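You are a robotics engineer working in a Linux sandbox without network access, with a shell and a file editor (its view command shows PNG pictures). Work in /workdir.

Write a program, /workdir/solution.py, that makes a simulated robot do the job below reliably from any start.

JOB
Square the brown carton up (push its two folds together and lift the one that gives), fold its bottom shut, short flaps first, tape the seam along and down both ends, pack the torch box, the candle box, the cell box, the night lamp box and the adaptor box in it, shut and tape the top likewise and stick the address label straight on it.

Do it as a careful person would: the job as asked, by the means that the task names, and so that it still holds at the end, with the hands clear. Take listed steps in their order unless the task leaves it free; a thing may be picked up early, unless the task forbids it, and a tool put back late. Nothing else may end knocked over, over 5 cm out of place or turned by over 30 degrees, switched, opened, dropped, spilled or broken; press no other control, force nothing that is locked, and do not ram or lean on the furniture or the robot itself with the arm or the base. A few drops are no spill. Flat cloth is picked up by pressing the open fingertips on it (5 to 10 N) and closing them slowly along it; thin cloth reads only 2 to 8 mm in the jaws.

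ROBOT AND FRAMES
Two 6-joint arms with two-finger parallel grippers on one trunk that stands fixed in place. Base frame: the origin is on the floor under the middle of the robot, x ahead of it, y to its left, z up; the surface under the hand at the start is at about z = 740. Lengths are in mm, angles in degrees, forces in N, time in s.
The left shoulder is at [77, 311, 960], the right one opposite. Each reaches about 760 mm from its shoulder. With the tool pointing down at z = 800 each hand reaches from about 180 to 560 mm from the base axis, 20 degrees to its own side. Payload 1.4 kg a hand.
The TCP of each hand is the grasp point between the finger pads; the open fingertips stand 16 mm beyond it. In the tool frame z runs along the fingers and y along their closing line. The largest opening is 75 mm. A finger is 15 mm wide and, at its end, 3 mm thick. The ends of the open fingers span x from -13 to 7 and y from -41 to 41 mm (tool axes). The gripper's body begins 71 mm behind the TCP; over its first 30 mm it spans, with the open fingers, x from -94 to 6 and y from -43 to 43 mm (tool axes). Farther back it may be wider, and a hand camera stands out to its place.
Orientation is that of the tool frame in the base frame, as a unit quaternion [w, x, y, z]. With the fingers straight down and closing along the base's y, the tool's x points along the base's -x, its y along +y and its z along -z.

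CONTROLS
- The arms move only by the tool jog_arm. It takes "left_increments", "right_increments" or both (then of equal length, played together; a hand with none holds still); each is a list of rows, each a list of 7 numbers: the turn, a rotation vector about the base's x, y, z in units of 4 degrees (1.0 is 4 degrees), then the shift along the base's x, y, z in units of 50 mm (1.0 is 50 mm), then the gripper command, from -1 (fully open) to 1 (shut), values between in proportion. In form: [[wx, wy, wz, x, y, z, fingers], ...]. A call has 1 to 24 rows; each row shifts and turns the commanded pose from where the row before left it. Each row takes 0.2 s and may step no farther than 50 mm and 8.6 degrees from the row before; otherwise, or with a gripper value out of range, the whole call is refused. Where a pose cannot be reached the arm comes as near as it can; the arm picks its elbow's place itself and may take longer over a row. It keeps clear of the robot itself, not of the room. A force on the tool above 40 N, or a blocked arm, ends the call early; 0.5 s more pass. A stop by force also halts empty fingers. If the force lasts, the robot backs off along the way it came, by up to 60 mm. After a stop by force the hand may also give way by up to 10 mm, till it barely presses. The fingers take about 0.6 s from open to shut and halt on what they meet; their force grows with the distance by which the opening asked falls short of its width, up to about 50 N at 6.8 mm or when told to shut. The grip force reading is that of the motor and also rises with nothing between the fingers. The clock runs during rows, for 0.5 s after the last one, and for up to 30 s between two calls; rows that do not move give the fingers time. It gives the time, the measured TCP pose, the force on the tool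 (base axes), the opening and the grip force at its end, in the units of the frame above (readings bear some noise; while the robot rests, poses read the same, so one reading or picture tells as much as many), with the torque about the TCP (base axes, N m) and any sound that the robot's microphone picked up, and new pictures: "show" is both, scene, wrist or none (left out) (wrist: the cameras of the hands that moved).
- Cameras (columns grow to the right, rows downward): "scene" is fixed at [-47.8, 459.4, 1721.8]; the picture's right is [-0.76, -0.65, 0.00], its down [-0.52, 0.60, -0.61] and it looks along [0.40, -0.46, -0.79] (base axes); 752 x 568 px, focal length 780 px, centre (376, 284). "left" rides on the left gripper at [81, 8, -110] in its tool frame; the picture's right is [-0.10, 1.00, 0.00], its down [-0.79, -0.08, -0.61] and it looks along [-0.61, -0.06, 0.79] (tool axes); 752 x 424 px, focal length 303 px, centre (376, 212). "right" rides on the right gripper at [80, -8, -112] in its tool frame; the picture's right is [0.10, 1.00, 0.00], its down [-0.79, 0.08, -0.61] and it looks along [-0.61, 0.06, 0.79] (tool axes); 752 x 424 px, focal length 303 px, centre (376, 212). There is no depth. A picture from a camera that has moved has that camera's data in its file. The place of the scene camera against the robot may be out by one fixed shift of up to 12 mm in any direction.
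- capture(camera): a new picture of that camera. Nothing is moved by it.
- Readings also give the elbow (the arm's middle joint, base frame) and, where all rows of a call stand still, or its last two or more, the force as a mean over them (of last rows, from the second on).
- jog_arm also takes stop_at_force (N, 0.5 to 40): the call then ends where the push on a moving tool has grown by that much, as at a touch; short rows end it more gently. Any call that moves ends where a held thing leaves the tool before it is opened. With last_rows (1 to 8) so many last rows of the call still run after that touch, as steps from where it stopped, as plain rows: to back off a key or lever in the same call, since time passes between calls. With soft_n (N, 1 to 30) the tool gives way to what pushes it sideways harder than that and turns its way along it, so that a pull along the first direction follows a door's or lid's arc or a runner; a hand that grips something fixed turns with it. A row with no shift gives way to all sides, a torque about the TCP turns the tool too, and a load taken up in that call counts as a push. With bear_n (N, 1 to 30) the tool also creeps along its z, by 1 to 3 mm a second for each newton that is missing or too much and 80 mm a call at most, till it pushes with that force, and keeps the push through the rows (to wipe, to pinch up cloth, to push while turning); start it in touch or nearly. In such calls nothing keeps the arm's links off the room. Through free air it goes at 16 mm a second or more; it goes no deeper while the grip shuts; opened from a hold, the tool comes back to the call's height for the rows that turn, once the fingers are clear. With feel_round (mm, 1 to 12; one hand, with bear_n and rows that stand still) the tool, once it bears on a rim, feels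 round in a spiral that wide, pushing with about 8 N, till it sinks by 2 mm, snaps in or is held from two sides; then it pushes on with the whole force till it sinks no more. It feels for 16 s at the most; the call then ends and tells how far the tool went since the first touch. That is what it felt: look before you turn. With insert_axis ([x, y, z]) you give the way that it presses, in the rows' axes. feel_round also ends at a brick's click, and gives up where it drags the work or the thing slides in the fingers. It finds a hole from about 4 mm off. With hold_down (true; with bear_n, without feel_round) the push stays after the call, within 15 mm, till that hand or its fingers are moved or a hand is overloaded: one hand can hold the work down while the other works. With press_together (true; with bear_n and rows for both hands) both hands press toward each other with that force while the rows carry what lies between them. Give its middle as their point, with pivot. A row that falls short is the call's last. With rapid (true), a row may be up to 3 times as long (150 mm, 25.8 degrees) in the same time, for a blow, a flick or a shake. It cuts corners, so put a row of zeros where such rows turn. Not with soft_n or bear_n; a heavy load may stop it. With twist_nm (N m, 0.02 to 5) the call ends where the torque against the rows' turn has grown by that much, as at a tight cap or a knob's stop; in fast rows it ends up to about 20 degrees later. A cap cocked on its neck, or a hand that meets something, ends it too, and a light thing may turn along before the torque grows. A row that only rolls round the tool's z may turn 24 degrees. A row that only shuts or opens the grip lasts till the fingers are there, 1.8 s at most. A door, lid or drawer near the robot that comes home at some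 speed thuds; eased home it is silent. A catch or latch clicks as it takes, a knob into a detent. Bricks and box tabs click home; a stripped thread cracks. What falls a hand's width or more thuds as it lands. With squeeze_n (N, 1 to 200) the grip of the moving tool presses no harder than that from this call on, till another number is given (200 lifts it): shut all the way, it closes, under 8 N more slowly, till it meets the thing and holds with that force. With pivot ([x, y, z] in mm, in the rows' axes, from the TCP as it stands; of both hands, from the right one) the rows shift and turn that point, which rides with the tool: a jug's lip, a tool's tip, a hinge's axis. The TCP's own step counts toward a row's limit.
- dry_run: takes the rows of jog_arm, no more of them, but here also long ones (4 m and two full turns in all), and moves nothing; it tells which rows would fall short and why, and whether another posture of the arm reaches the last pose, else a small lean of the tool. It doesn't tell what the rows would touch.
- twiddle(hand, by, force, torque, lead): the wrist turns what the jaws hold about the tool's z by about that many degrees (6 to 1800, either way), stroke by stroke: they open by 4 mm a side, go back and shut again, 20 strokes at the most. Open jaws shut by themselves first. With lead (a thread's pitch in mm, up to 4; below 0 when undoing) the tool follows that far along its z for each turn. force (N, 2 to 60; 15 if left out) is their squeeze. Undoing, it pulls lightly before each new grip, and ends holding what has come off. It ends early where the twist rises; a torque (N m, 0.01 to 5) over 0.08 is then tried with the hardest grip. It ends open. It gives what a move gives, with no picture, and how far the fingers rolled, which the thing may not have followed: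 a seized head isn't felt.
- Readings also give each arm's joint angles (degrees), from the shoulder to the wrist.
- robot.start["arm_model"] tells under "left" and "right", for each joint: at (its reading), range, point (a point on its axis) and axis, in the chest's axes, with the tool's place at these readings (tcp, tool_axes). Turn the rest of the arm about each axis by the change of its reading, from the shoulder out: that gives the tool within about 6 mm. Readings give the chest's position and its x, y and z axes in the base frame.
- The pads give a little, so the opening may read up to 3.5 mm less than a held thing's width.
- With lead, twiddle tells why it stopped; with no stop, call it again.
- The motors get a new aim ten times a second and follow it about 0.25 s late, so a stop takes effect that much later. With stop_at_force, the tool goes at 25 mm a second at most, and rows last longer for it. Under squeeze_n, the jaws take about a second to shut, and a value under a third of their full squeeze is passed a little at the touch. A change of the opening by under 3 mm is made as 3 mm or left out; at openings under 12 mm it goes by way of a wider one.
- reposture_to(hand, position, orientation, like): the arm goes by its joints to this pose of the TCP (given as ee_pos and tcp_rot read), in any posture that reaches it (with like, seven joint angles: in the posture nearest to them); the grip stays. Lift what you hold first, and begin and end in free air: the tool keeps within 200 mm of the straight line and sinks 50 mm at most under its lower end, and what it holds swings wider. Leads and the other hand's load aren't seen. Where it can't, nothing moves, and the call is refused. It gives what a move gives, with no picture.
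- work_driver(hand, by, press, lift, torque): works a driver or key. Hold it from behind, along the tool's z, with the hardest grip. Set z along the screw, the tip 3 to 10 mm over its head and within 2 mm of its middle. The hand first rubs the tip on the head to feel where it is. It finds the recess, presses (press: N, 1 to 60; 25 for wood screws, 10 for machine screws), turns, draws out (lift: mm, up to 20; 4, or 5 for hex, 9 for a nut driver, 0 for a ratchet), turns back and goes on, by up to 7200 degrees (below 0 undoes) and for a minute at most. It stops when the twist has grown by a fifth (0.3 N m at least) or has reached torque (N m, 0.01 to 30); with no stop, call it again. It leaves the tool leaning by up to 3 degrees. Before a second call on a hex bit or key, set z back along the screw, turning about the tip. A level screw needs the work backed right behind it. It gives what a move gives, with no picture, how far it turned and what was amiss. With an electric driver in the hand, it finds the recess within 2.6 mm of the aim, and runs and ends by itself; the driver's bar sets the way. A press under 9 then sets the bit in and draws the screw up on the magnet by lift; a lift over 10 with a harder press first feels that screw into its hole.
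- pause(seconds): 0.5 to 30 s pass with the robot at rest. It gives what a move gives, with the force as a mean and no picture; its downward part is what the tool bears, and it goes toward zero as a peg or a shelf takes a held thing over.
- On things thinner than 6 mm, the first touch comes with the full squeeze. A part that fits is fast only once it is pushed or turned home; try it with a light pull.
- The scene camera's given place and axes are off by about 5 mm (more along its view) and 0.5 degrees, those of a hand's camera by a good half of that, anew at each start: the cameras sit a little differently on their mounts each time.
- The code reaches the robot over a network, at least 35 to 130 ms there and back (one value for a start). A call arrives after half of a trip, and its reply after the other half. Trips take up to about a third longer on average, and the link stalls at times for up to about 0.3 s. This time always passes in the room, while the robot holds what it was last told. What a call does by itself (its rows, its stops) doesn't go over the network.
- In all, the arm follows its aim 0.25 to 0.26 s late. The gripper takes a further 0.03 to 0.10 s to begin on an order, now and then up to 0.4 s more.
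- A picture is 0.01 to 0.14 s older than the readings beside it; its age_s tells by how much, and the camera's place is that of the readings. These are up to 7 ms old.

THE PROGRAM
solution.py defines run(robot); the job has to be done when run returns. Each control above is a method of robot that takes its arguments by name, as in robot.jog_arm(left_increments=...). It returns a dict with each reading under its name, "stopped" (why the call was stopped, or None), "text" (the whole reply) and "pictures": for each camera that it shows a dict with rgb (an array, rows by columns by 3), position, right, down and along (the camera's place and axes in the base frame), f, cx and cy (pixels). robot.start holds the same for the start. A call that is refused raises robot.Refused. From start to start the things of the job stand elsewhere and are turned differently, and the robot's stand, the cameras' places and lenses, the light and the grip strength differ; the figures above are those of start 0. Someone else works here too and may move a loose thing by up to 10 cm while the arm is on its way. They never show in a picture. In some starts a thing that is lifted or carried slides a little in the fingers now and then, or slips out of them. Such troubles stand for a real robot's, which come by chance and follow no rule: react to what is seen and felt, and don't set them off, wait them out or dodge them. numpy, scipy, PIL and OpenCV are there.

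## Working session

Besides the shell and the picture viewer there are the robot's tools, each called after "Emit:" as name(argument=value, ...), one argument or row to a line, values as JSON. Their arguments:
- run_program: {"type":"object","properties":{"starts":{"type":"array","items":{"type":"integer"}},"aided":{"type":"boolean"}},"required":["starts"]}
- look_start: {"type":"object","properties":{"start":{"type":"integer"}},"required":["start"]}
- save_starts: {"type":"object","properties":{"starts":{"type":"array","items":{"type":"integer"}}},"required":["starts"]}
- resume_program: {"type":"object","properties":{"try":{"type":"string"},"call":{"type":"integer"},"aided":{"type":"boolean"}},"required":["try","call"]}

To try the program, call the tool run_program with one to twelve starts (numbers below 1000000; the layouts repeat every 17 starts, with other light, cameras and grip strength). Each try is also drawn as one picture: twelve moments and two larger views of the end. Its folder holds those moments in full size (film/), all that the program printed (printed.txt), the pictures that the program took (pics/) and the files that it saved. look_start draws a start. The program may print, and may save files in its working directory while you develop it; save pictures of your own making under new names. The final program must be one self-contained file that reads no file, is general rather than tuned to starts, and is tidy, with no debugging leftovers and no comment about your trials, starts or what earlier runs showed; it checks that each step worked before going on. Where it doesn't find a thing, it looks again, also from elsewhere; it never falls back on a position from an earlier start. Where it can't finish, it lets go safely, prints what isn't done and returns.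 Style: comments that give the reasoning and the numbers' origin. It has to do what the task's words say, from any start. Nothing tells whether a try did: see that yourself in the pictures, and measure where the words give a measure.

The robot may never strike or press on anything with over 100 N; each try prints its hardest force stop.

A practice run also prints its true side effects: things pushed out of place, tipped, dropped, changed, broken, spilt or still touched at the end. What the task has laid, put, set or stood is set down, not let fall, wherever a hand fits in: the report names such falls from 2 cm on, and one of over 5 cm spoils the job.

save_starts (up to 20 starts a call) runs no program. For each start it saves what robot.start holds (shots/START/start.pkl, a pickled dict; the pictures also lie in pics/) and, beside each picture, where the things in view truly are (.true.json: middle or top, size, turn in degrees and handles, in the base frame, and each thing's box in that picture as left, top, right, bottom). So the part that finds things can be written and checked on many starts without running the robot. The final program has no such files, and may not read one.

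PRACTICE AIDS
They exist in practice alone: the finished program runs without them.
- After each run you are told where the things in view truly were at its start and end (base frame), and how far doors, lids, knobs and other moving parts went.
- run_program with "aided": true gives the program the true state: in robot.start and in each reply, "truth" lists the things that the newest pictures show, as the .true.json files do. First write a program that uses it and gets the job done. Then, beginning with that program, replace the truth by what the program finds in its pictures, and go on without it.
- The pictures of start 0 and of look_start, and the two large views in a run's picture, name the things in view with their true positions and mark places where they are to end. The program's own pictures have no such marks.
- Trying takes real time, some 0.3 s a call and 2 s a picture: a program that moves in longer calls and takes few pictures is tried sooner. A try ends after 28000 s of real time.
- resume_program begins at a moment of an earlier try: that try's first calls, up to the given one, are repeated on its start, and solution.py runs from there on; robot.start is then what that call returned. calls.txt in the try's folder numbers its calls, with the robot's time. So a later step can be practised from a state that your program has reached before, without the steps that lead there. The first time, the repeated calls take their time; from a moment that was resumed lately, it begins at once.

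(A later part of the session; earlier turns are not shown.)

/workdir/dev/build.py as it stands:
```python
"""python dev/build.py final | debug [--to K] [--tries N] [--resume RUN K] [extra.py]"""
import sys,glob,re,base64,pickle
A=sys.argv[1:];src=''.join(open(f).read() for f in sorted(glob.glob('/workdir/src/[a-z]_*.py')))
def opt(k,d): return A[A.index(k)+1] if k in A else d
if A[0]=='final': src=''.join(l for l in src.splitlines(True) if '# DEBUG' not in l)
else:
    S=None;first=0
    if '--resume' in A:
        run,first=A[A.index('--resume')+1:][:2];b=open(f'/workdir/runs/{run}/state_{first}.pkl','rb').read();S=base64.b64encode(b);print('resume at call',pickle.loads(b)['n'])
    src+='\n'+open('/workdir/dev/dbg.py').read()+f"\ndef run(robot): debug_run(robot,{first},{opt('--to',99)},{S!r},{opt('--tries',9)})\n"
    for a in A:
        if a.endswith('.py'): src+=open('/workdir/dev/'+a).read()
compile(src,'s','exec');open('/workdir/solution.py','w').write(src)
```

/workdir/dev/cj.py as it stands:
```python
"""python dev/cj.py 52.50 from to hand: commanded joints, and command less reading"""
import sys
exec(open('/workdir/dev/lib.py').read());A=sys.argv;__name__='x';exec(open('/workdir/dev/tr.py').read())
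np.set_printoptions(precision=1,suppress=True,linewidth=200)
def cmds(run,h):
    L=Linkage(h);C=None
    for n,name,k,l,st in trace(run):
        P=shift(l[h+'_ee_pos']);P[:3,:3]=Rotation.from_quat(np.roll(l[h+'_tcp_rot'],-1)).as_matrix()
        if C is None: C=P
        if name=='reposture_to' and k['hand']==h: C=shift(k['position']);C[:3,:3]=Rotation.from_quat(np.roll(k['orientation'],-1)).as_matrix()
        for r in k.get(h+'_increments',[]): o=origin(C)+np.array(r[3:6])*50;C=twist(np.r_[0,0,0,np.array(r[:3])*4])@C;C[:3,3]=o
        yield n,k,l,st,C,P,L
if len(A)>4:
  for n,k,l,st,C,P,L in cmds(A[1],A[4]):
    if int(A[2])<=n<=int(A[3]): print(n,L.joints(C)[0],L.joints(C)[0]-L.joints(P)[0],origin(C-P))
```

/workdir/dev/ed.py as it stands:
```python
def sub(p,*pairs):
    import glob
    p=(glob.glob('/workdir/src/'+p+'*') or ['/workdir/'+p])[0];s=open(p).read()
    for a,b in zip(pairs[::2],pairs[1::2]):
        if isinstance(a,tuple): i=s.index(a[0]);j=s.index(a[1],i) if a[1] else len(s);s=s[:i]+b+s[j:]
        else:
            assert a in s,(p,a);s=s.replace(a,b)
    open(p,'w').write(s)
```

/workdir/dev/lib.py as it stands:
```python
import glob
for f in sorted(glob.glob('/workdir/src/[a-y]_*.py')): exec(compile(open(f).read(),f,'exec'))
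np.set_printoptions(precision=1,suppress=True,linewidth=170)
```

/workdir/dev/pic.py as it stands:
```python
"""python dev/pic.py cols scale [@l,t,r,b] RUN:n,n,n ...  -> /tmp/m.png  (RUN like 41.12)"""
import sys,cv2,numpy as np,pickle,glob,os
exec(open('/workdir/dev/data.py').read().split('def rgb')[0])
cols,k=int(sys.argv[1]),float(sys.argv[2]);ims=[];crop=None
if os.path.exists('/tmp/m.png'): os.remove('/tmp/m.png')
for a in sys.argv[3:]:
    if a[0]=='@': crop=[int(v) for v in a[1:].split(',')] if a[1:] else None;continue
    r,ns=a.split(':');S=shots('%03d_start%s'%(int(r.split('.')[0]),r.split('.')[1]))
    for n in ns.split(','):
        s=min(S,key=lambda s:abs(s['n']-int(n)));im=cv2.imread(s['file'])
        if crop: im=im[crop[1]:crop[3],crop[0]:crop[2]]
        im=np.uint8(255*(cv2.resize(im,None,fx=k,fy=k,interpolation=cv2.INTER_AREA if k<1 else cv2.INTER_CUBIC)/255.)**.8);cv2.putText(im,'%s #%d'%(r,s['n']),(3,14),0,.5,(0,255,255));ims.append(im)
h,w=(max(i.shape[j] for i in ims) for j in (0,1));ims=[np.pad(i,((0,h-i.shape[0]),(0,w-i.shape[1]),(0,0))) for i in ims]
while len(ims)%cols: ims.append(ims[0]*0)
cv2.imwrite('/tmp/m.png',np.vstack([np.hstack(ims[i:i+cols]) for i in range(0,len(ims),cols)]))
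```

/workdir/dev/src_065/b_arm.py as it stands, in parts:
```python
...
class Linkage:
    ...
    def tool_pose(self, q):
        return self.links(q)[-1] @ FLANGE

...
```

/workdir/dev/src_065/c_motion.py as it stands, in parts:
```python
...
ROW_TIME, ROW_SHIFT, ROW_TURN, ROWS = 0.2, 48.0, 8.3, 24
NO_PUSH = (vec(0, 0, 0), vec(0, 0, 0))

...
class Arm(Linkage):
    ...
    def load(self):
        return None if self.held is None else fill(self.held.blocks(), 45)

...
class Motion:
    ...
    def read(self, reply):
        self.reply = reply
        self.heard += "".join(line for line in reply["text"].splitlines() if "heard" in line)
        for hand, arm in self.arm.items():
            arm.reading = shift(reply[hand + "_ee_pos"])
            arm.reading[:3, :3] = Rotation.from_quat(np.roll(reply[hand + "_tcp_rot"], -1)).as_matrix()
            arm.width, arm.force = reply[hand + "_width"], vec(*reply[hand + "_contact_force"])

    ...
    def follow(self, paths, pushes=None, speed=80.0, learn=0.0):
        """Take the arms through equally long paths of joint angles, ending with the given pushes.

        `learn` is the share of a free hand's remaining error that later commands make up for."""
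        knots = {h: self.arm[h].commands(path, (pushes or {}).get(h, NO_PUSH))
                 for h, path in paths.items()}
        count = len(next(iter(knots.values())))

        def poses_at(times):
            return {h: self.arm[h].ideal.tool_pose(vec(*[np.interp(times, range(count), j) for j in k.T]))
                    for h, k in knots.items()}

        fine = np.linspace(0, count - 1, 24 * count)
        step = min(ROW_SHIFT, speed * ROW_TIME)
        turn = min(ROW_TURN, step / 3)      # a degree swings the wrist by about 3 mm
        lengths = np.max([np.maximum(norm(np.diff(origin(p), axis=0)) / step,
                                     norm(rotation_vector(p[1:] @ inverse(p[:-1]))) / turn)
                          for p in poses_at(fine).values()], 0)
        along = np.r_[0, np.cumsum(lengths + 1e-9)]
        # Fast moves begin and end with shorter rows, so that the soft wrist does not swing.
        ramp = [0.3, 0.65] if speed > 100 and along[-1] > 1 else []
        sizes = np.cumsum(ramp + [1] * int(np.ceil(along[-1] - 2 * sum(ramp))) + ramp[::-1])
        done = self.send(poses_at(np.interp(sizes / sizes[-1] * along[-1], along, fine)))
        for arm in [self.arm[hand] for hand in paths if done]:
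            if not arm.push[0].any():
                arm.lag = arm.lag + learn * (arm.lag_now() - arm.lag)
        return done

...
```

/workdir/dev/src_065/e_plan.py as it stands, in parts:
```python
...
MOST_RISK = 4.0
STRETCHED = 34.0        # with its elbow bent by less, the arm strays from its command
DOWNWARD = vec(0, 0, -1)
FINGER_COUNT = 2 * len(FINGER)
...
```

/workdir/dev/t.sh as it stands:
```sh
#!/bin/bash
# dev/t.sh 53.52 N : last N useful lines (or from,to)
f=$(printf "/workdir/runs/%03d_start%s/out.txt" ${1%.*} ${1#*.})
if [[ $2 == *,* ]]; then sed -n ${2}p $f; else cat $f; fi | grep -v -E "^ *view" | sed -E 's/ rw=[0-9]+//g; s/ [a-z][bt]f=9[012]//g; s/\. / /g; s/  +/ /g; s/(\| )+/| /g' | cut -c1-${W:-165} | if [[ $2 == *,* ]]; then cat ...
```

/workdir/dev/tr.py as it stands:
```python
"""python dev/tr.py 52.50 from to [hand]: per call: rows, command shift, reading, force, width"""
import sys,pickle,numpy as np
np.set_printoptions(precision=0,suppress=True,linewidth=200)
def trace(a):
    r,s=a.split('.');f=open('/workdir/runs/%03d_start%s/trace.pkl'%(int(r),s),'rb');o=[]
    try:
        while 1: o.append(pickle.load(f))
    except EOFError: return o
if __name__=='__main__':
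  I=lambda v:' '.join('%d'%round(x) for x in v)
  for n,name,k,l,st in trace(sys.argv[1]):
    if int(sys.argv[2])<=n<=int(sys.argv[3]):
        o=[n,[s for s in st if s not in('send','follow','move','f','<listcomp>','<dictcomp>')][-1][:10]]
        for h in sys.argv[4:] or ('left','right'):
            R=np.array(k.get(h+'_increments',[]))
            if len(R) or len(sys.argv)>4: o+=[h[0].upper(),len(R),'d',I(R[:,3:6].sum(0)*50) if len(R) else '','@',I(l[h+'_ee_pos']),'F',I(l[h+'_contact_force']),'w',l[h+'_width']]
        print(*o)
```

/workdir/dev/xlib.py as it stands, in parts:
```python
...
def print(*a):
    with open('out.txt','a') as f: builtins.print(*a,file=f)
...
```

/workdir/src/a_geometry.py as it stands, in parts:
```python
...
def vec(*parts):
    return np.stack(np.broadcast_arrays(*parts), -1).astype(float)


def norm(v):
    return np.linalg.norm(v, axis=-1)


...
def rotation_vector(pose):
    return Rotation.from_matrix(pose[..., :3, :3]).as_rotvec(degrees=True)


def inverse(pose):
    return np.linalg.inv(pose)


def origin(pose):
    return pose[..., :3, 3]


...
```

```bash
cd /workdir; export OMP_NUM_THREADS=1 OPENBLAS_NUM_THREADS=1; cat > /tmp/e.py <<'E'
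exec(open('/workdir/dev/ed.py').read())
sub('c_',('        def poses_at(times):','        # Fast moves begin'),'''        def joints_at(times):
            return {h: vec(*[np.interp(times, range(count), j) for j in k.T]) for h, k in knots.items()}

        def poses_at(times):
            return {h: self.arm[h].ideal.tool_pose(q) for h, q in joints_at(times).items()}

        fine = np.linspace(0, count - 1, 24 * count)
        step = min(ROW_SHIFT, speed * ROW_TIME)
        turn = min(ROW_TURN, step / 3)      # a degree swings the wrist by about 3 mm
        lengths = [np.maximum(norm(np.diff(origin(p), axis=0)) / step,
                              norm(rotation_vector(p[1:] @ inverse(p[:-1]))) / turn) for p in poses_at(fine).values()]
        # A nearly straight elbow overshoots, so it is only bent slowly.
        lengths += [np.abs(np.diff(q[:, 2])) / np.interp(q[1:, 2], (STRETCHED, 42, 50), (1.5, 4, 30))
                    for q in joints_at(fine).values()]
        along = np.r_[0, np.cumsum(np.max(lengths, 0) + 1e-9)]
''',
'NO_PUSH = (vec','STRETCHED = 34.0                                    # with its elbow bent by less, the arm strays\nNO_PUSH = (vec')
sub('e_','STRETCHED = 34.0        # with its elbow bent by less, the arm strays from its command\n','')
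E
python /tmp/e.py; python dev/build.py debug --tries 14 --resume 067_start118 7
```

```text
resume at call 533
```

Emit:
resume_program(
  try="067_start118",
  call=533,
  aided=true,
)

```text
start 118: the program ran to its end; ended at 1564 s after 508 calls; force stops 0; side effects: none; picture: runs/069_start118/film.png
truly, at the start (base frame, mm): brown carton middle [510.0, -115.0, 742.0], turned -90.0 degrees; torch box middle [398.0, 259.0, 759.0], turned 34.0 degrees; brown carton inside top [465.0, -115.0, 818.0], turned -90.0 degrees; candle box middle [586.0, 135.0, 755.0], turned -74.0 degrees; cell box middle [710.0, 148.0, 752.0], turned -31.0 degrees; night lamp box middle [556.0, 259.0, 760.0], turned 3.0 degrees; adaptor box middle [691.0, -37.0, 760.0], turned -101.0 degrees; address label middle [730.0, -360.0, 815.0], turned -90.0 degrees; leaking battery middle [475.0, 380.0, 771.0], turned -90.0 degrees; lantern hood middle [555.0, 530.0, 874.0], turned -90.0 degrees; red tape gun middle [539.0, -501.0, 769.0], turned 2.0 degrees; lantern globe middle [555.0, 530.0, 834.0], turned -90.0 degrees; reflector middle [555.0, 530.0, 820.0], turned -90.0 degrees; lamp unit middle [555.0, 530.0, 821.0], turned -90.0 degrees; screw collar middle [555.0, 530.0, 797.0], turned -90.0 degrees; brown carton right bottom flap middle [425.0, -300.0, 744.0], turned to -0.0 degrees (shut 90.0, open 0.0)
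truly, at the end (base frame, mm): brown carton middle [410.0, 33.0, 792.0], turned 158.0 degrees; address label middle [438.0, 107.0, 845.0], turned -113.0 degrees; brown carton right top flap middle [373.0, 130.0, 838.0], turned to 92.0 degrees (shut 90.0, open 0.0); brown carton back top flap middle [458.0, 138.0, 843.0], turned to 90.3 degrees (shut 90.0, open 0.0); brown carton right wall middle [338.0, 146.0, 792.0], turned to 91.7 degrees (shut 90.0, open 0.0); leaking battery middle [475.0, 380.0, 771.0], turned -90.0 degrees; lantern hood middle [555.0, 530.0, 874.0], turned -90.0 degrees; brown carton back wall middle [473.0, 173.0, 792.0], turned to 88.3 degrees (shut 90.0, open 0.0); brown carton front top flap middle [425.0, 68.0, 843.0], turned to 90.2 degrees (shut 90.0, open 0.0); lantern globe middle [555.0, 530.0, 834.0], turned -90.0 degrees; reflector middle [555.0, 530.0, 820.0], turned -90.0 degrees; lamp unit middle [555.0, 530.0, 821.0], turned -90.0 degrees; brown carton left top flap middle [510.0, 76.0, 839.0], turned to 90.0 degrees (shut 90.0, open 0.0); screw collar middle [555.0, 530.0, 797.0], turned -90.0 degrees; red tape gun middle [541.0, -498.0, 769.0], turned 1.0 degrees
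truly, parts that move: brown carton right bottom flap turns from 90 (shut) to 0 (open) degrees: -0 at the start, -0.2 to 145.7 on the way, 89.7 at the end; brown carton back bottom flap turns from 90 (shut) to 0 (open) degrees: 0 at the start, -5.8 to 90.3 on the way, 90 at the end; brown carton back wall turns from 90 (shut) to 0 (open) degrees: 178 at the start, 45 to 178 on the way, 88.3 at the end; brown carton front bottom flap turns from 90 (shut) to 0 (open) degrees: 0 at the start, -0.1 to 90.3 on the way, 90 at the end; brown carton left bottom flap turns from 90 (shut) to 0 (open) degrees: 0 at the start, 0 to 149.4 on the way, 89.7 at the end; brown carton left wall turns from 90 (shut) to 0 (open) degrees: 2 at the start, 2 to 135 on the way, 91.7 at the end; brown carton left top flap turns from 90 (shut) to 0 (open) degrees: 0 at the start, -3 to 100.8 on the way, 90 at the end; brown carton front top flap turns from 90 (shut) to 0 (open) degrees: 0 at the start, -17.4 to 90.3 on the way, 90.2 at the end
```

```bash
cd /workdir; awk '/^==/{st=$2} /TROUBLE/{print NR" "st": "$0}' runs/069_start118/out.txt | cut -c1-170; grep -n -E "drag|plan move|label|feeder|shows" runs/069_start118/out.txt | cut -c1-150
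```

```text
12 7: !! TROUBLE stopped in row 9 (left hand): the arm was blocked; the commanded pose is now the measured one
16 7: !! TROUBLE in let_go stopped in row 5 (left hand): the arm was blocked (forearm on something outside); the commanded pose is now the measured one
18 7: !! TROUBLE in let_go stopped in row 14 (left hand): the arm was blocked (hand on something outside); the commanded pose is now the measured one
47 8: !! TROUBLE no room to move the cell box
59 8: !! TROUBLE stopped in row 10 (left hand): the arm was blocked; the commanded pose is now the measured one
63 8: !! TROUBLE in let_go stopped in row 11 (left hand): the arm was blocked (hand on something outside); the commanded pose is now the measured one
4:  drag candle box right [  0.2  -4.1  72.5  71.  -85.3  -0. ] risk 1.51
6:  plan move the candle box [ 10.   50.6 -10.4   1.3 436.2 -60.  -12.3] risk 1.75
24:  plan move the candle box [-10.   42.5  -0.1  -9.1 445.4 -61.9  -8.8] risk 0.62
45:  plan move the cell box [ 10.   51.7   7.4   5.6 357.3 -16.5 -17.7] risk 17.84
54:  plan move the cell box [  0.   48.5   2.6  10.6 368.9 -71.3  17.4] risk 3.98
69:  plan move the cell box [  3.1  51.3  -4.6   8.1 375.4 -82.6  28.3] risk 3.57
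96:  drag night lamp box left [-29.2 -42.1 -16.5  14.   -3.1  -0.3] risk 0.80
100:  plan move the night lamp box [  7.5  34.8  -4.6  -3.3 651.9 194.6 -16.5] risk 0.20
119:  plan move the adaptor box [-10.   51.7 -17.9  -7.7 413.6 -60.4  16.5] risk 1.08
248:  plan move the gun [  40.4   19.6   -1.   271.  -365.1 -140. ] risk 0.01
251:== 15 taking the label call 982 t=1481 cpu=91
256:   see #990 feeder 0.76 [ 737. -374.  815.] -1.5 err [ 0. -6.  0.] -0.8 tilt 0
257:  plan take the label [13.  27.2  0.6] risk 0.25
258:   see #994 feeder 0.89 [ 735. -369.  815.] 0.5 err [-2. -1.  0.] 1.2 tilt 0
259:  shows white 0.03 [ 1.3 51.8]
260:== 16 laying the label on call 1006 t=1510 cpu=92
262:  plan press the label on [ 0.8 13.2 89.3] risk 0.01
264:== 17 pressing the label down call 1021 t=1531 cpu=93
265:  plan press the label on [  0.    8.3 -97.7] risk 0.12
267:   see #1036 label 0.95 [449. 104. 847.] -23.9 err [-1.  1.  2.] -0.2 tilt 0
270:  label at [-6.6  1.2 54.8] -0.9
```

View /workdir/runs/069_start118/film.png

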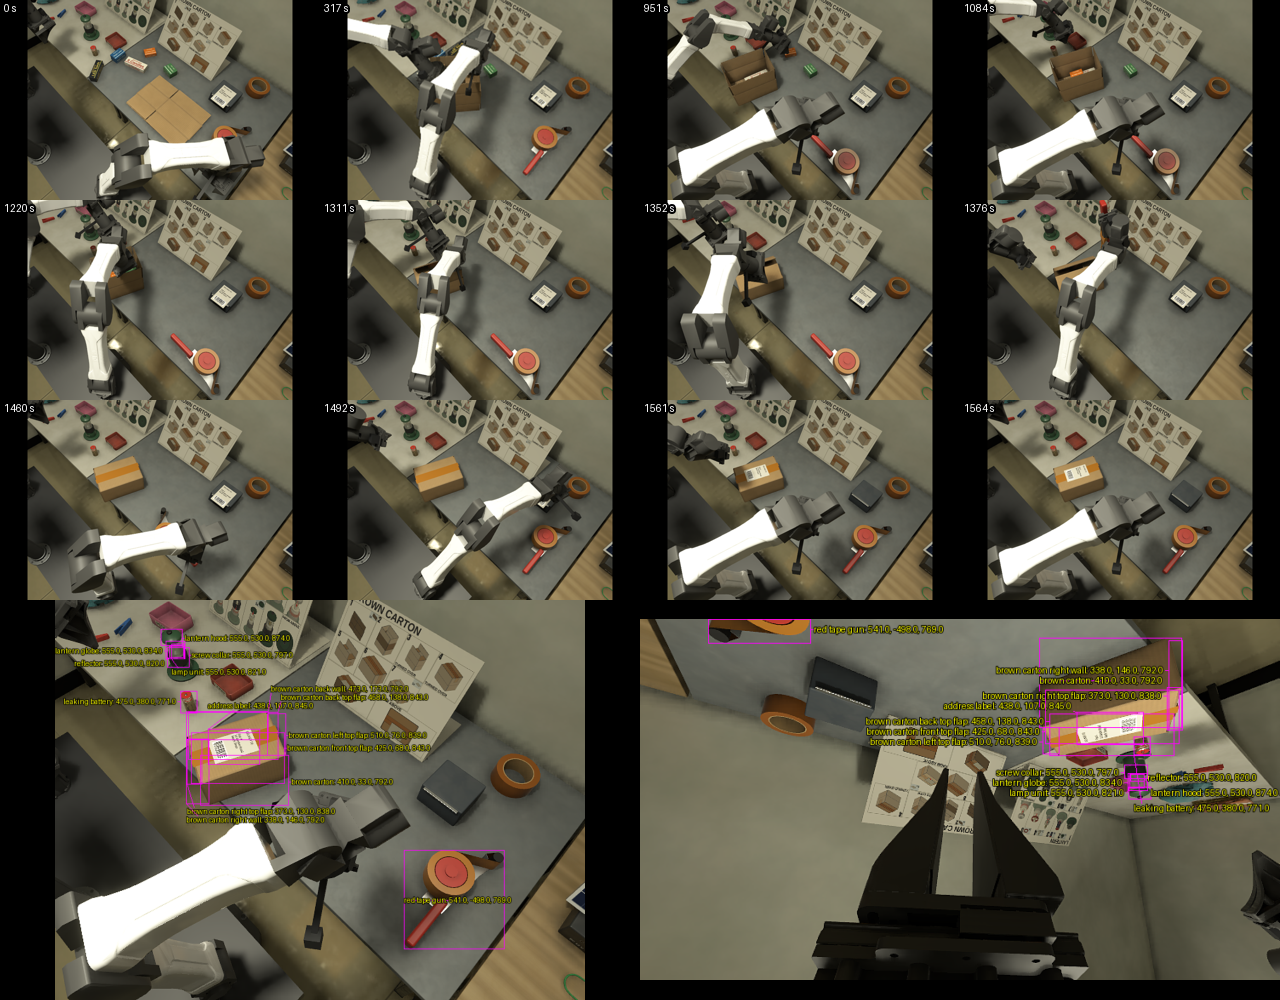

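```bash
cd /workdir; export OMP_NUM_THREADS=1 OPENBLAS_NUM_THREADS=1; dev/t.sh 69.118 1,20; dev/t.sh 69.118 42,72;  python dev/cj.py 69.118 534 560 left; python dev/tr.py 69.118 534 560 left
```

```text
== 7 packing the candle box call 533 t=822 cpu=0
 see #536 candle box 0.91 [676 79 755.] -43.5 err [2 4 0.] 0.2 tilt 0
 drag candle box right [ 0.2 -4.1 72.5 71 -85.3 -0 ] risk 1.51
 why risk25:23 risk70:2 | |
 plan move the candle box [ 10 50.6 -10.4 1.3 436.2 -60 -12.3] risk 1.75
 why | risk150:-60 arm:7 | palm:2 | |
 by left 0
 see #539 candle box 0.90 [678 72 755.] -44.1 err [ 4 -3 0.] -0.4 tilt 0
 >> 540 stopped in row 9 (left hand): the arm was blocked; the commanded pose is now the measured one
 >> 542 the left forearm leant on something, up to 5 N
!! TROUBLE stopped in row 9 (left hand): the arm was blocked; the commanded pose is now the measured one
 #543 [416, 51, 792] yaw 150.0 tilt 90 lw=92
 >> 544 the left forearm leant on something, up to 9 N
 >> 544 stopped in row 5 (left hand): the arm was blocked (forearm on something outside); the commanded pose is now the measured one
!! TROUBLE in let_go stopped in row 5 (left hand): the arm was blocked (forearm on something outside); the commanded pose is now the measured one
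 >> 547 stopped in row 14 (left hand): the arm was blocked (hand on something outside); the commanded pose is now the measured one
!! TROUBLE in let_go stopped in row 14 (left hand): the arm was blocked (hand on something outside); the commanded pose is now the measured one
== 8 packing the cell box call 597 t=920 cpu=16
 see #600 cell box 0.95 [727 142 752.] -32.2 err [5 2 0.] -0.5 tilt 0
 plan move the cell box [ 10 51.7 7.4 5.6 357.3 -16.5 -17.7] risk 17.84
 why risk8:-17 | risk150:-16 palm:4 arm:8 | palm:5 | refusal3:-0 finger:-1 | joint:-6 finger:-1 refusal2:-3
!! TROUBLE no room to move the cell box
 #601 [377, 45, 792] yaw 162.0 tilt 90 ltf=-2 lw=92
 see #608 carton 0.95 [415 115 793.] -18.6 c 88.1 [-2 -1 1 2.] err [-0 1 1.] | [377, 45, 792] yaw 162.0 tilt 90 ltf=-2 lw=92
 see #612 cell box 0.94 [721 145 752.] -32.4 err [-2 4 0.] -0.7 tilt 0
 plan move the cell box [ 0 48.5 2.6 10.6 368.9 -71.3 17.4] risk 3.98
 why risk8:-5 risk150:-71 | joint:-1 refusal2:2
 by left 0
 see #615 cell box 0.92 [726 140 752.] -31.9 err [ 4 -1 0.] -0.2 tilt 0
 >> 616 stopped in row 10 (left hand): the arm was blocked; the commanded pose is now the measured one
!! TROUBLE stopped in row 10 (left hand): the arm was blocked; the commanded pose is now the measured one
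 #619 [377, 45, 792] yaw 162.0 tilt 90 ltf=-2 lw=92
 >> 620 the left forearm leant on something, up to 4 N
 >> 620 stopped in row 11 (left hand): the arm was blocked (hand on something outside); the commanded pose is now the measured one
!! TROUBLE in let_go stopped in row 11 (left hand): the arm was blocked (hand on something outside); the commanded pose is now the measured one
 see #629 carton 0.96 [396 113 793.] -13.1 c 88.2 [-3 -1 2 1.] err [-2 2 1.] | [367, 40, 792] yaw 168.0 tilt 90 ltf=-2 lw=92
 see #633 cell box 0.95 [727 143 752.] -31.9 err [4 2 0.] -0.2 tilt 0
 plan move the cell box [ 3.1 51.3 -4.6 8.1 375.4 -82.6 28.3] risk 3.57
 why risk8:1 risk150:-83 | joint:4 palm:4 | palm:5 | joint:0
 by left 0
 see #636 cell box 0.93 [728 143 752.] -31.8 err [5 2 0.] -0.1 tilt 0
534 [   6.7   70.7   63.5  -40.1   88.9 -143.1] [-16.4  27.9  -8.2 -57.6 -27.3 -80.8] [145.   68.9 -16.5]
537 [ 14.4  98.6  13.8   2.4  93.1 -69.7] [  1.7  26.5 -29.5 -22.1  27.9 -58.1] [136.5  60.6 -19.6]
540 [ 16.  102.4  13.8  -1.6  94.1 -69.5] [  1.4   9.9  -5.2 -37.1  28.9 -59. ] [166.2  56.9  29.5]
541 [ 14.7  92.5  19.   35.6  65.2 -10.6] [ 0.   0.7  0.8 -0.   0.   0. ] [ -6.1   1.3 -11.7]
542 [ 14.7  92.5  19.   35.6  65.2 -10.6] [ 0.1 -1.3  5.2 -2.4  0.1  0.1] [ -7.1   1.4 -13.8]
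544 [ 14.7  92.5  19.   35.6  65.2 -10.6] [ 0.1  4.4  0.1  3.7  0.1 -0. ] [-31.1   7.5 -55.2]
545 [ 14.6  88.1  18.8  31.9  65.1 -10.5] [ 0.   0.8  1.2  0.1 -0.  -0. ] [ -7.4   1.6 -17.3]
546 [ 14.6  88.1  18.8  31.9  65.1 -10.5] [ 0.   0.8 -0.3  0.2  0.1  0.1] [-2.6  0.3 -7.9]
547 [ 12.7  68.1  46.7  23.5  63.5 -12.2] [-0.2  2.5 -1.9  5.7 -0.4  0.4] [-16.3   5.3 -26.9]
548 [ 13.   65.6  48.6  17.8  63.9 -12.5] [-0.   0.3 -0.4 -0.4  0.  -0.1] [ 2.3 -0.3  0.3]
549 [ 13.   65.6  48.6  17.8  63.9 -12.5] [-0.   0.4 -1.5 -0.1  0.   0. ] [ 5.8 -0.8  6. ]
550 [ 11.   54.3  60.3  19.5  62.2 -14.1] [-0.2 -0.9 -0.8  1.1 -0.5 -0.1] [ 0.9  1.  12.3]
551 [-19.4 -10.   91.   81.3  66.1 -40.5] [ 0.1  0.5  0.1  0.3  0.4 -0. ] [-0.6  0.6 -3. ]
552 [ 16.6 -13.6 102.5  56.9 108.6 -42.8] [ 0.2 -0.4  0.4 -0.4  0.3  0.6] [-0.7 -0.2  0.3]
553 [ 16.6 -13.6 102.5  56.9 108.6 -42.8] [ 0.2 -0.4  0.4 -0.4  0.3  0.6] [-0.6 -0.2  0.4]
557 [ 16.6 -13.6 102.5  56.9 108.6 -42.8] [ 0.1 -0.4  0.4 -0.4  0.2  0.7] [-0.5 -0.1  0.5]
558 [ 23.3  34.3  80.4  28.6  99.1 -63.8] [ 0.2  0.7 -0.7 -0.3 -0.3 -0.4] [ 3.1 -4.1 -1.4]
534 travel L 13 d 145 69 -17 @ 642 170 954 F 0 0 1 w 0.0
537 travel L 14 d 13 -77 -170 @ 664 101 788 F 5 -1 1 w 68.6
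540 settle L 9 d 11 -23 -39 @ 645 82 699 F 4 -1 -4 w 68.6
541 anchor L 0 d  @ 651 81 711 F -3 1 1 w 68.6
542 anchor L 0 d  @ 652 80 713 F 3 -1 0 w 68.6
544 fingers L 5 d 0 0 0 @ 676 74 754 F 0 -1 0 w 74.9
545 anchor L 0 d  @ 684 73 772 F -2 1 2 w 74.9
546 anchor L 0 d  @ 679 74 762 F -2 0 1 w 74.9
547 free_hand L 14 d -15 23 58 @ 678 92 839 F -10 2 1 w 74.9
548 anchor L 0 d  @ 675 92 838 F -2 1 0 w 74.9
549 anchor L 0 d  @ 672 92 833 F -7 1 0 w 74.9
550 free_hand L 4 d -27 24 40 @ 650 115 867 F 4 -1 -2 w 74.9
551 travel L 16 d -344 227 202 @ 307 343 1084 F -1 -1 1 w 74.9
552 travel L 8 d 64 -51 -1 @ 371 292 1080 F 2 0 2 w 0.0
553 travel L 0 d  @ 371 292 1079 F 1 0 1 w 0.0
557 travel L 0 d  @ 371 292 1079 F 2 0 0 w 0.0
558 travel L 9 d 211 -146 -147 @ 578 150 934 F -1 1 0 w 0.0
```

```bash
cd /workdir; export OMP_NUM_THREADS=1 OPENBLAS_NUM_THREADS=1; cat > /tmp/a.py <<'E'
import sys;sys.argv=['x'];__name__='x';exec(open('/workdir/dev/tr.py').read())
np.set_printoptions(precision=1)
for n,name,k,l,st in trace('69.118'):
    if 537<=n<=550 or 613<=n<=645: print(n,name[:6],len(k.get('left_increments',[])),l['time'],np.array(l['left_joint angles']),np.array(l['left_ee_pos']),np.array(l['left_contact_force']),l.get('left_moment'))
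E
python /tmp/a.py; grep -n -E "^ *(540|541|542|544|616) " runs/069_start118/calls.txt | cut -c1-250; python dev/pic.py 2 1 69.118:543,619
```

```text
540:540 837.9 s jog_arm
541:541 838.7 s reposture_to
542:542 839.5 s reposture_to
544:544 841.9 s jog_arm
616:616 954.0 s jog_armTraceback (most recent call last):
  File "/tmp/a.py", line 4, in <module>
    if 537<=n<=550 or 613<=n<=645: print(n,name[:6],len(k.get('left_increments',[])),l['time'],np.array(l['left_joint angles']),np.array(l['left_ee_pos']),np.array(l['left_contact_force']),l.get('left_moment'))
                                                                                     ~^^^^^^^^
KeyError: 'time'
```

View /tmp/m.png

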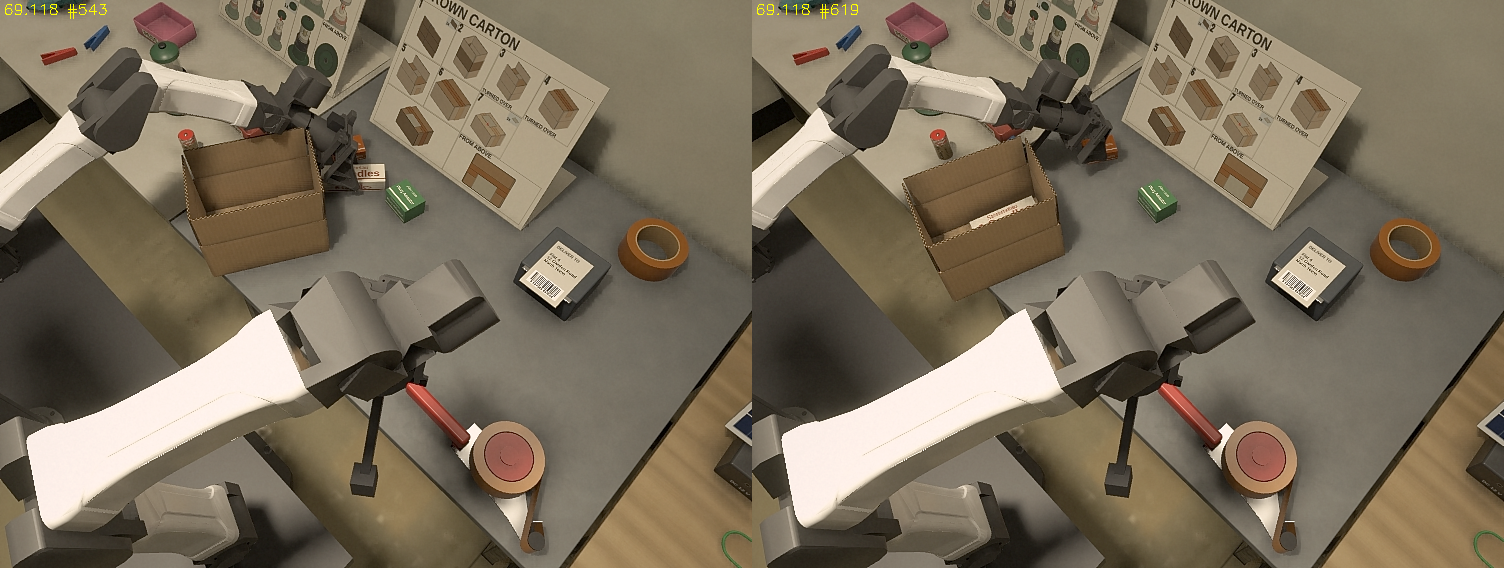

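```bash
cd /workdir; export OMP_NUM_THREADS=1 OPENBLAS_NUM_THREADS=1; cat > /tmp/a.py <<'E'
import sys;sys.argv=['x'];__name__='x';exec(open('/workdir/dev/tr.py').read())
np.set_printoptions(precision=1)
for n,name,k,l,st in trace('69.118'):
    R=np.array(k.get('left_increments',[[0]*7]))
    if 537<=n<=550 or 613<=n<=645: print(n,name[:6],len(R),(R[:,3:6].sum(0)*50).round(),np.array(l['left_joint angles']),np.array(l['left_ee_pos']),np.array(l['left_contact_force']))
print(l.keys())
E
python /tmp/a.py; python - <<'E'
import pickle,glob
s=pickle.load(open(glob.glob('/workdir/shots/*/start.pkl')[0],'rb'))
for j in s['arm_model']['left']['joints'] if 'joints' in s['arm_model']['left'] else [s['arm_model']['left']]: print(j)
E
```

```text
537 jog_ar 14 [  13.  -77. -170.] [ 12.6  72.1   0.   43.3  24.5  65.1 -11.6] [663.8 101.2 787.7] [ 4.7 -0.8  0.9]
540 jog_ar 9 [ 11. -23. -39.] [ 14.7  92.6   0.   18.9  35.6  65.  -10.6] [645.3  81.9 699.2] [ 4.  -1.  -3.5]
541 repost 1 [0 0 0] [ 14.6  92.1   0.   17.7  35.8  65.1 -10.6] [651.4  80.6 710.9] [-3.2  1.   1.3]
542 repost 1 [0 0 0] [ 14.6  92.5   0.   16.6  36.4  65.1 -10.6] [652.4  80.5 713. ] [ 2.6 -0.6  0.5]
544 jog_ar 5 [0. 0. 0.] [ 14.6  88.4   0.   18.3  32.3  65.1 -10.6] [676.4  74.4 754.4] [ 0.2 -1.  -0.3]
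545 repost 1 [0 0 0] [ 14.6  87.4   0.   17.3  31.9  65.1 -10.5] [683.8  72.8 771.7] [-2.5  0.8  2.2]
546 repost 1 [0 0 0] [ 14.6  87.9   0.   17.8  32.5  65.1 -10.5] [679.   74.1 762.3] [-2.2  0.2  0.9]
547 jog_ar 14 [-15.  23.  58.] [ 12.9  65.5   0.   48.8  17.6  63.9 -12.5] [677.6  91.6 838.8] [-9.5  2.5  0.9]
548 repost 1 [0 0 0] [ 13.   65.4   0.   48.9  18.4  63.9 -12.5] [675.3  91.9 838.5] [-1.5  0.7  0.1]
549 repost 1 [0 0 0] [ 13.   65.2   0.   50.1  18.   63.9 -12.5] [671.8  92.4 832.8] [-6.9  1.2 -0.3]
550 jog_ar 4 [-27.  24.  40.] [ 11.2  55.2   0.   61.   18.4  62.6 -14. ] [649.6 114.9 866.6] [ 4.3 -1.1 -1.9]
613 jog_ar 8 [  28.  -60. -113.] [12.9 67.7  0.  51.5 17.3 88.  -6.8] [685.2 156.5 788.3] [-1.5  0.8  1.2]
616 jog_ar 10 [ 20. -11. -48.] [13.5 87.3  0.  24.9 27.4 89.  -6.5] [698.  149.4 723.6] [ 2.2 -1.3 -0.9]
617 repost 1 [0 0 0] [13.3 89.   0.  21.7 30.1 89.  -6.5] [695.2 151.6 720.3] [-1.7 -0.3  0.9]
618 repost 1 [0 0 0] [13.4 90.4  0.  20.9 30.  89.1 -6.5] [692.7 151.1 709.8] [ 4.5 -2.2 -2.5]
620 jog_ar 11 [-28.  11.  40.] [13.1 66.5  0.  52.   9.7 88.8 -5.3] [710.7 149.2 818. ] [-9.3  1.   0.3]
621 repost 1 [0 0 0] [13.1 66.2  0.  53.5  9.8 88.8 -5.3] [704.7 150.2 810.8] [-7.7  1.4 -0.2]
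622 repost 1 [0 0 0] [13.1 66.2  0.  53.2  9.8 88.8 -5.3] [705.7 150.2 812.5] [-6.1  1.1  0.2]
623 jog_ar 4 [-33.  12.  42.] [12.8 54.2  0.  67.2  7.3 88.5 -5.5] [679.1 159.3 853.5] [ 5.4 -1.6 -0.9]
624 jog_ar 13 [-373.  181.  225.] [-19.1 -10.8   0.   91.1  80.6  65.9 -40.4] [ 308.   341.7 1084.8] [ 0.  -1.5 -1. ]
625 jog_ar 10 [-23. -92. -82.] [ 24.6 -24.8   0.  120.5  63.1  93.3 -57.8] [ 282.4  249.5 1004.5] [1.1 1.1 2.1]
626 jog_ar 1 [0 0 0] [ 24.7 -24.8   0.  120.7  63.1  93.3 -57.8] [ 281.9  249.3 1004.1] [1.5 0.2 1.3]
630 jog_ar 1 [0 0 0] [ 24.8 -24.8   0.  120.7  63.   93.3 -57.8] [ 281.9  249.3 1004. ] [ 1.5 -0.3  1.1]
631 jog_ar 12 [ 413.  -59. -110.] [ 14.3  49.7   0.   70.9   6.9  93.7 -59. ] [689.9 189.9 895.3] [-7.2  1.5  0.1]
634 jog_ar 10 [  -2.  -33. -117.] [10.5 70.4  0.  48.2 16.1 80.  -4.1] [695.4 156.1 784.5] [-3.4  0.3  0.8]
637 jog_ar 10 [ 17. -11. -44.] [10.8 87.3  0.  25.2 24.7 80.1 -3.7] [706.2 150.3 729.3] [-5.6  1.1  1. ]
638 jog_ar 2 [ 8. -3. 17.] [11.1 85.3  0.  26.8 20.9 80.7 -3.4] [719.7 145.4 750.7] [ 4.8 -0.4 -0.3]
639 jog_ar 2 [ -9.   1. -18.] [11.2 87.4  0.  25.1 23.5 80.1 -3.5] [709.3 145.5 732.1] [-1.4  0.   1.1]
640 jog_ar 2 [ 7.  6. 14.] [10.9 83.8  0.  29.6 18.5 80.3 -3.5] [722.  147.1 753.9] [-2.6 -0.2  1.3]
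641 jog_ar 7 [0. 0. 0.] [10.8 84.9  0.  27.5 21.3 80.5 -3.5] [718.  149.5 749.3] [ 4.2 -0.7 -0.1]
642 jog_ar 8 [-26.   8.  28.] [10.6 71.   0.  47.  13.9 79.9 -4.4] [706.  153.2 792.1] [-5.6  1.1  0.9]
643 jog_ar 22 [-333. -242.   28.] [ 65.7  67.5   0.   49.3  78.  143.2 109.3] [352.5 -85.2 800.8] [-1.3  5.3  0.3]
644 jog_ar 2 [ 20.  13. -15.] [ 63.4  69.    0.   51.2  73.6 145.5 106.4] [372.6 -71.1 783.3] [-1.8  8.8  1.1]
645 jog_ar 1 [ 3. -4. 12.] [ 63.3  68.5   0.   52.1  71.9 145.8 105.8] [374.7 -73.2 783.1] [ 0.1 -3.2 -2. ]
dict_keys(['left_ee_pos', 'left_tcp_rot', 'left_contact_force', 'left_moment', 'left_width', 'left_finger_force', 'left_joint angles', 'left_elbow', 'right_ee_pos', 'right_tcp_rot', 'right_contact_force', 'right_moment', 'right_width', 'right_finger_force', 'right_joint angles', 'right_elbow'])
{'at': [-40.4, 4.0, 0.01, 96.58, 79.11, 90.61, -40.1], 'range': [[-148.0, 173.0], [-88.0, 118.0], [0.0, 0.0], [2.0, 175.0], [-88.0, 88.0], [2.0, 178.0], [-118.0, 118.0]], 'point': [[60.0, 300.0, -40.9], [75.2, 312.9, 0.0], [75.2, 312.9, 0.0], [89.3, 324.9, 263.4], [281.1, 488.1, 277.3], [311.4, 514.0, 203.6], [281.3, 488.8, 168.0]], 'axis': [[0.0, 0.0, -1.0], [-0.6481, 0.7615, 0.0], [0.0, 0.0, 0.0], [-0.6481, 0.7615, 0.0], [-0.6481, 0.7615, 0.0], [0.7615, 0.6481, 0.0054], [0.0027, -0.0116, 0.9999]], 'slides': [False, False, False, False, False, False, False], 'tcp': [236.9, 490.1, 37.2], 'tool_axes': [[-1.0, -0.0052, 0.0027], [-0.0052, 0.9999, 0.0116], [-0.0027, 0.0116, -0.9999]]}
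```

```bash
cd /workdir; export OMP_NUM_THREADS=1 OPENBLAS_NUM_THREADS=1; sed -i '/^from collections/,$d' dev/j3.py; cat >> dev/j3.py <<'E'
from collections import Counter
print(Counter(tuple(r[3][-2:]) for r in R if r[4][1]>77).most_common(30))
J2=np.array([r[4][1] for r in R]);Z=np.array([r[6][2] for r in R]);free=np.array([r[3][-1] in('settle','travel','fingers') for r in R])
for lo,hi in ((60,70),(70,74),(74,77),(77,80),(80,83),(83,86),(86,120)):
  for a,b in ((0,32),(32,40),(40,50),(50,180)):
    m=(J2>=lo)&(J2<hi)&free&(J>=a)&(J<b)
    if m.any(): print('J2',lo,hi,'J3',a,b,m.sum(),np.percentile(Z[m],(0,10,50,90,100)).round())
E
python dev/j3.py 62 64 67 | tail -n +11 | cut -c1-900
```

```text
J2 60 70 J3 32 40 32 [-10.  -7.   0.   5.   9.]
J2 60 70 J3 40 50 210 [-14.  -8.  -3.   6.  18.]
J2 60 70 J3 50 180 392 [-21.  -8.  -4.   6.  21.]
J2 70 74 J3 0 32 3 [-3. -2. -0.  9. 11.]
J2 70 74 J3 32 40 26 [-19.  -9.  -2.   7.  18.]
J2 70 74 J3 40 50 110 [-28. -10.  -5.   7.  22.]
J2 70 74 J3 50 180 3 [-7. -7. -7. -6. -6.]
J2 74 77 J3 32 40 39 [-34. -15.  -5.   7.  10.]
J2 74 77 J3 40 50 51 [-31. -16.  -7.   4.  12.]
J2 77 80 J3 0 32 4 [-14. -10.   4.  16.  19.]
J2 77 80 J3 32 40 34 [-30. -22.  -9.  -3.  11.]
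J2 77 80 J3 40 50 13 [-17. -15.  -9.  -6.  -5.]
J2 80 83 J3 0 32 8 [-8. -7. -0. 30. 60.]
J2 80 83 J3 32 40 11 [-12. -11.  -7.   1.  15.]
J2 83 86 J3 0 32 10 [-40. -39.  -8.  11.  12.]
J2 86 120 J3 0 32 2 [-43. -43. -43. -42. -42.]
```

```bash
cd /workdir; export OMP_NUM_THREADS=1 OPENBLAS_NUM_THREADS=1; python dev/j3.py 62 64 67 | grep "^\[" | cut -c1-1200; cat dev/simbox.sh; sed -n 1,200p dev/sim.py | cut -c1-220
```

```text
[(('pick_box', 'settle'), 54), (('pick_box', 'fingers'), 17), (('get_at', 'drag'), 16), (('put_box', 'settle'), 5), (('drag', 'settle'), 2), (('free_hand', 'travel'), 2), (('free_hand', 'fingers'), 1), (('move_box', 'drag'), 1), (('free_hand', 'put_box'), 1), (('release', 'fingers'), 1)]
for i in "$@"; do echo -n "$i: "; grep -E "^== (0|5|6|7|8|9|10) |grips|plan move the .* box|drag" /tmp/sim_$i.txt | awk '/^==/{printf "[%s] ",$2;next} /grips/{if ($NF-$(NF-1)>0.1) printf "g:%s %s>%s ",$2,$(NF-1),$NF;next} /drag/{printf "DRAG ";next} {printf "%s(%s) ",$4,$NF}'; echo; done
"""offline planning check: python dev/sim.py LAYOUT... [--to N] ; perfect robot, vision = expectation. log in /tmp/sim_N.txt"""
import sys,time,pickle,json,glob,traceback,builtins
exec(open('/workdir/dev/lib.py').read());exec(compile(open('/workdir/src/z_run.py').read(),'z_run','exec'));exec(open('/workdir/dev/data.py').read());exec('def explain'+open('/workdir/dev/dbg.py').read().split('def expla
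from multiprocessing import Pool
def log(*a): builtins.print(*[round(float(x),1) if isinstance(x,(float,np.floating)) else x for x in a],file=OUT,flush=True)
peek=judge=lambda *a,**k:None
class R:
    class Refused(Exception): pass
    def __init__(s,st): s.start=st;s.s={k:v for k,v in st.items() if k.startswith(('left_','right_'))};s.s.update(text='heard: rip',stopped=None);s.t=0;s.n=0;s.T={};s.pics=0
    def jog_arm(s,**k):
        for h in HANDS:
            for r in k.get(h+'_increments',[]):
                assert norm(np.array(r[3:6]))<=1 and norm(np.array(r[:3]))*4<=8.6
                s.s[h+'_ee_pos']=np.array(s.s[h+'_ee_pos'])+np.array(r[3:6])*50;s.s[h+'_tcp_rot']=np.roll((Rotation.from_rotvec(np.array(r[:3])*4,degrees=True)*Rotation.from_quat(np.roll(s.s[h+'_tcp_rot'],-1))).as_quat()
        s.t+=.6+.2*n;s.n+=1;return dict(s.s)
    def reposture_to(s,**k): return dict(s.s)
    def pause(s,seconds): s.t+=seconds;return dict(s.s)
def pin_ledge(b,bed,row): b.move({"left":pin(bed,row,0,4)[0]});return 0
Arm.lead=lambda s,q,p:0*q
FRICTION*=0
class W(Watcher):
    def view(s,n): s.robot.pics+=1
    def glance(s,n,c,*a,**k): s.robot.pics+=len(c);return True
    def check_hold(s,h,c,n): s.robot.pics+=len(c)
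    def shows(s,*a): return 0
    def read(s,r):
        super().read(r)
        for a in s.arm.values(): a.block=getattr(a,'block',0)*(a.opening<=0);a.width=max(a.opening,a.block)
    def fingers(s,h,o,*a,**k):
        f=sys._getframe(1);s.arm[h].block=0 if o else {'pick_gun':lambda:19,'pick_box':lambda:f.f_locals['box'].size[1]}.get(f.f_code.co_name,lambda:1)()
        return super().fingers(h,o,*a,**k)
    def move(s,poses,*a,**k):
        for h,p in poses.items():
            q,m=s.arm[h].joints(np.reshape(p,(-1,4,4)))
            if m.min()<1: log('!! IK',sys._getframe(1).f_code.co_name,sys._getframe(1).f_lineno,h,q[m.argmin()],m.min())
        return super().move(poses,*a,**k)
def world(i):
    st=pickle.load(open(f'/workdir/shots/{i}/start.pkl','rb'));b=W(R(st))
    for h in HANDS: b.cameras[h].mount=View(b.cameras[h],st['pictures'][h],b.arm).mount
    P={n:t.pose for n,t in pickle.load(open(f'/tmp/040_start{i}.pkl','rb'))[0].items()} if not os.path.exists(f'/workdir/dev/lay/{i}.pkl') else pickle.load(open(f'/workdir/dev/lay/{i}.pkl','rb'))
    b.things={n:Carton(p,2.) if n=='carton' else Box(n,p) if n in BOXES else Gun(p) if n=='gun' else globals()[n+'_at'](p) for n,p in P.items()};return b
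def opt(k,d): return int(sys.argv[sys.argv.index(k)+1]) if k in sys.argv else d
def one(i):
    global OUT;OUT=open(f'/tmp/sim_{i}.txt','w');t0=time.time();k0=opt('--from',0);b=pickle.load(open(f'/tmp/sim_{i}_{k0}.pkl','rb')) if k0 else world(i);end='ok'
    try:
        for k,(n,f,_) in list(enumerate(STEPS))[k0:opt('--to',99)]:
            log('==',k,n,'t=%.0f cpu=%.0f'%(b.robot.t,time.time()-t0));f(b,0);pickle.dump(b,open(f'/tmp/sim_{i}_{k+1}.pkl','wb'))
    except Trouble as e: end=f'{k} {n}: {e}'
    except Exception: end=traceback.format_exc()[-700:]
    L=open(f'/tmp/sim_{i}.txt').read().split('\n');bad=[re.sub(r'\[.*\]','',l).strip()[5:]+' ('+L[j+1].strip()[4:90]+')' if 'plan' in l else l[:90] for j,l in enumerate(L) if '!!' in l or ' risk ' in l and float(l.split(
    builtins.print(i,end,'sim %.0fs calls %d pics %d cpu %.0fs'%(b.robot.t,b.robot.n,b.robot.pics,time.time()-t0),*['\n     '+x for x in bad],flush=True)
import re
if __name__=='__main__': Pool(2).map(one,[int(a) for a in sys.argv[1].split(',')],1)
```

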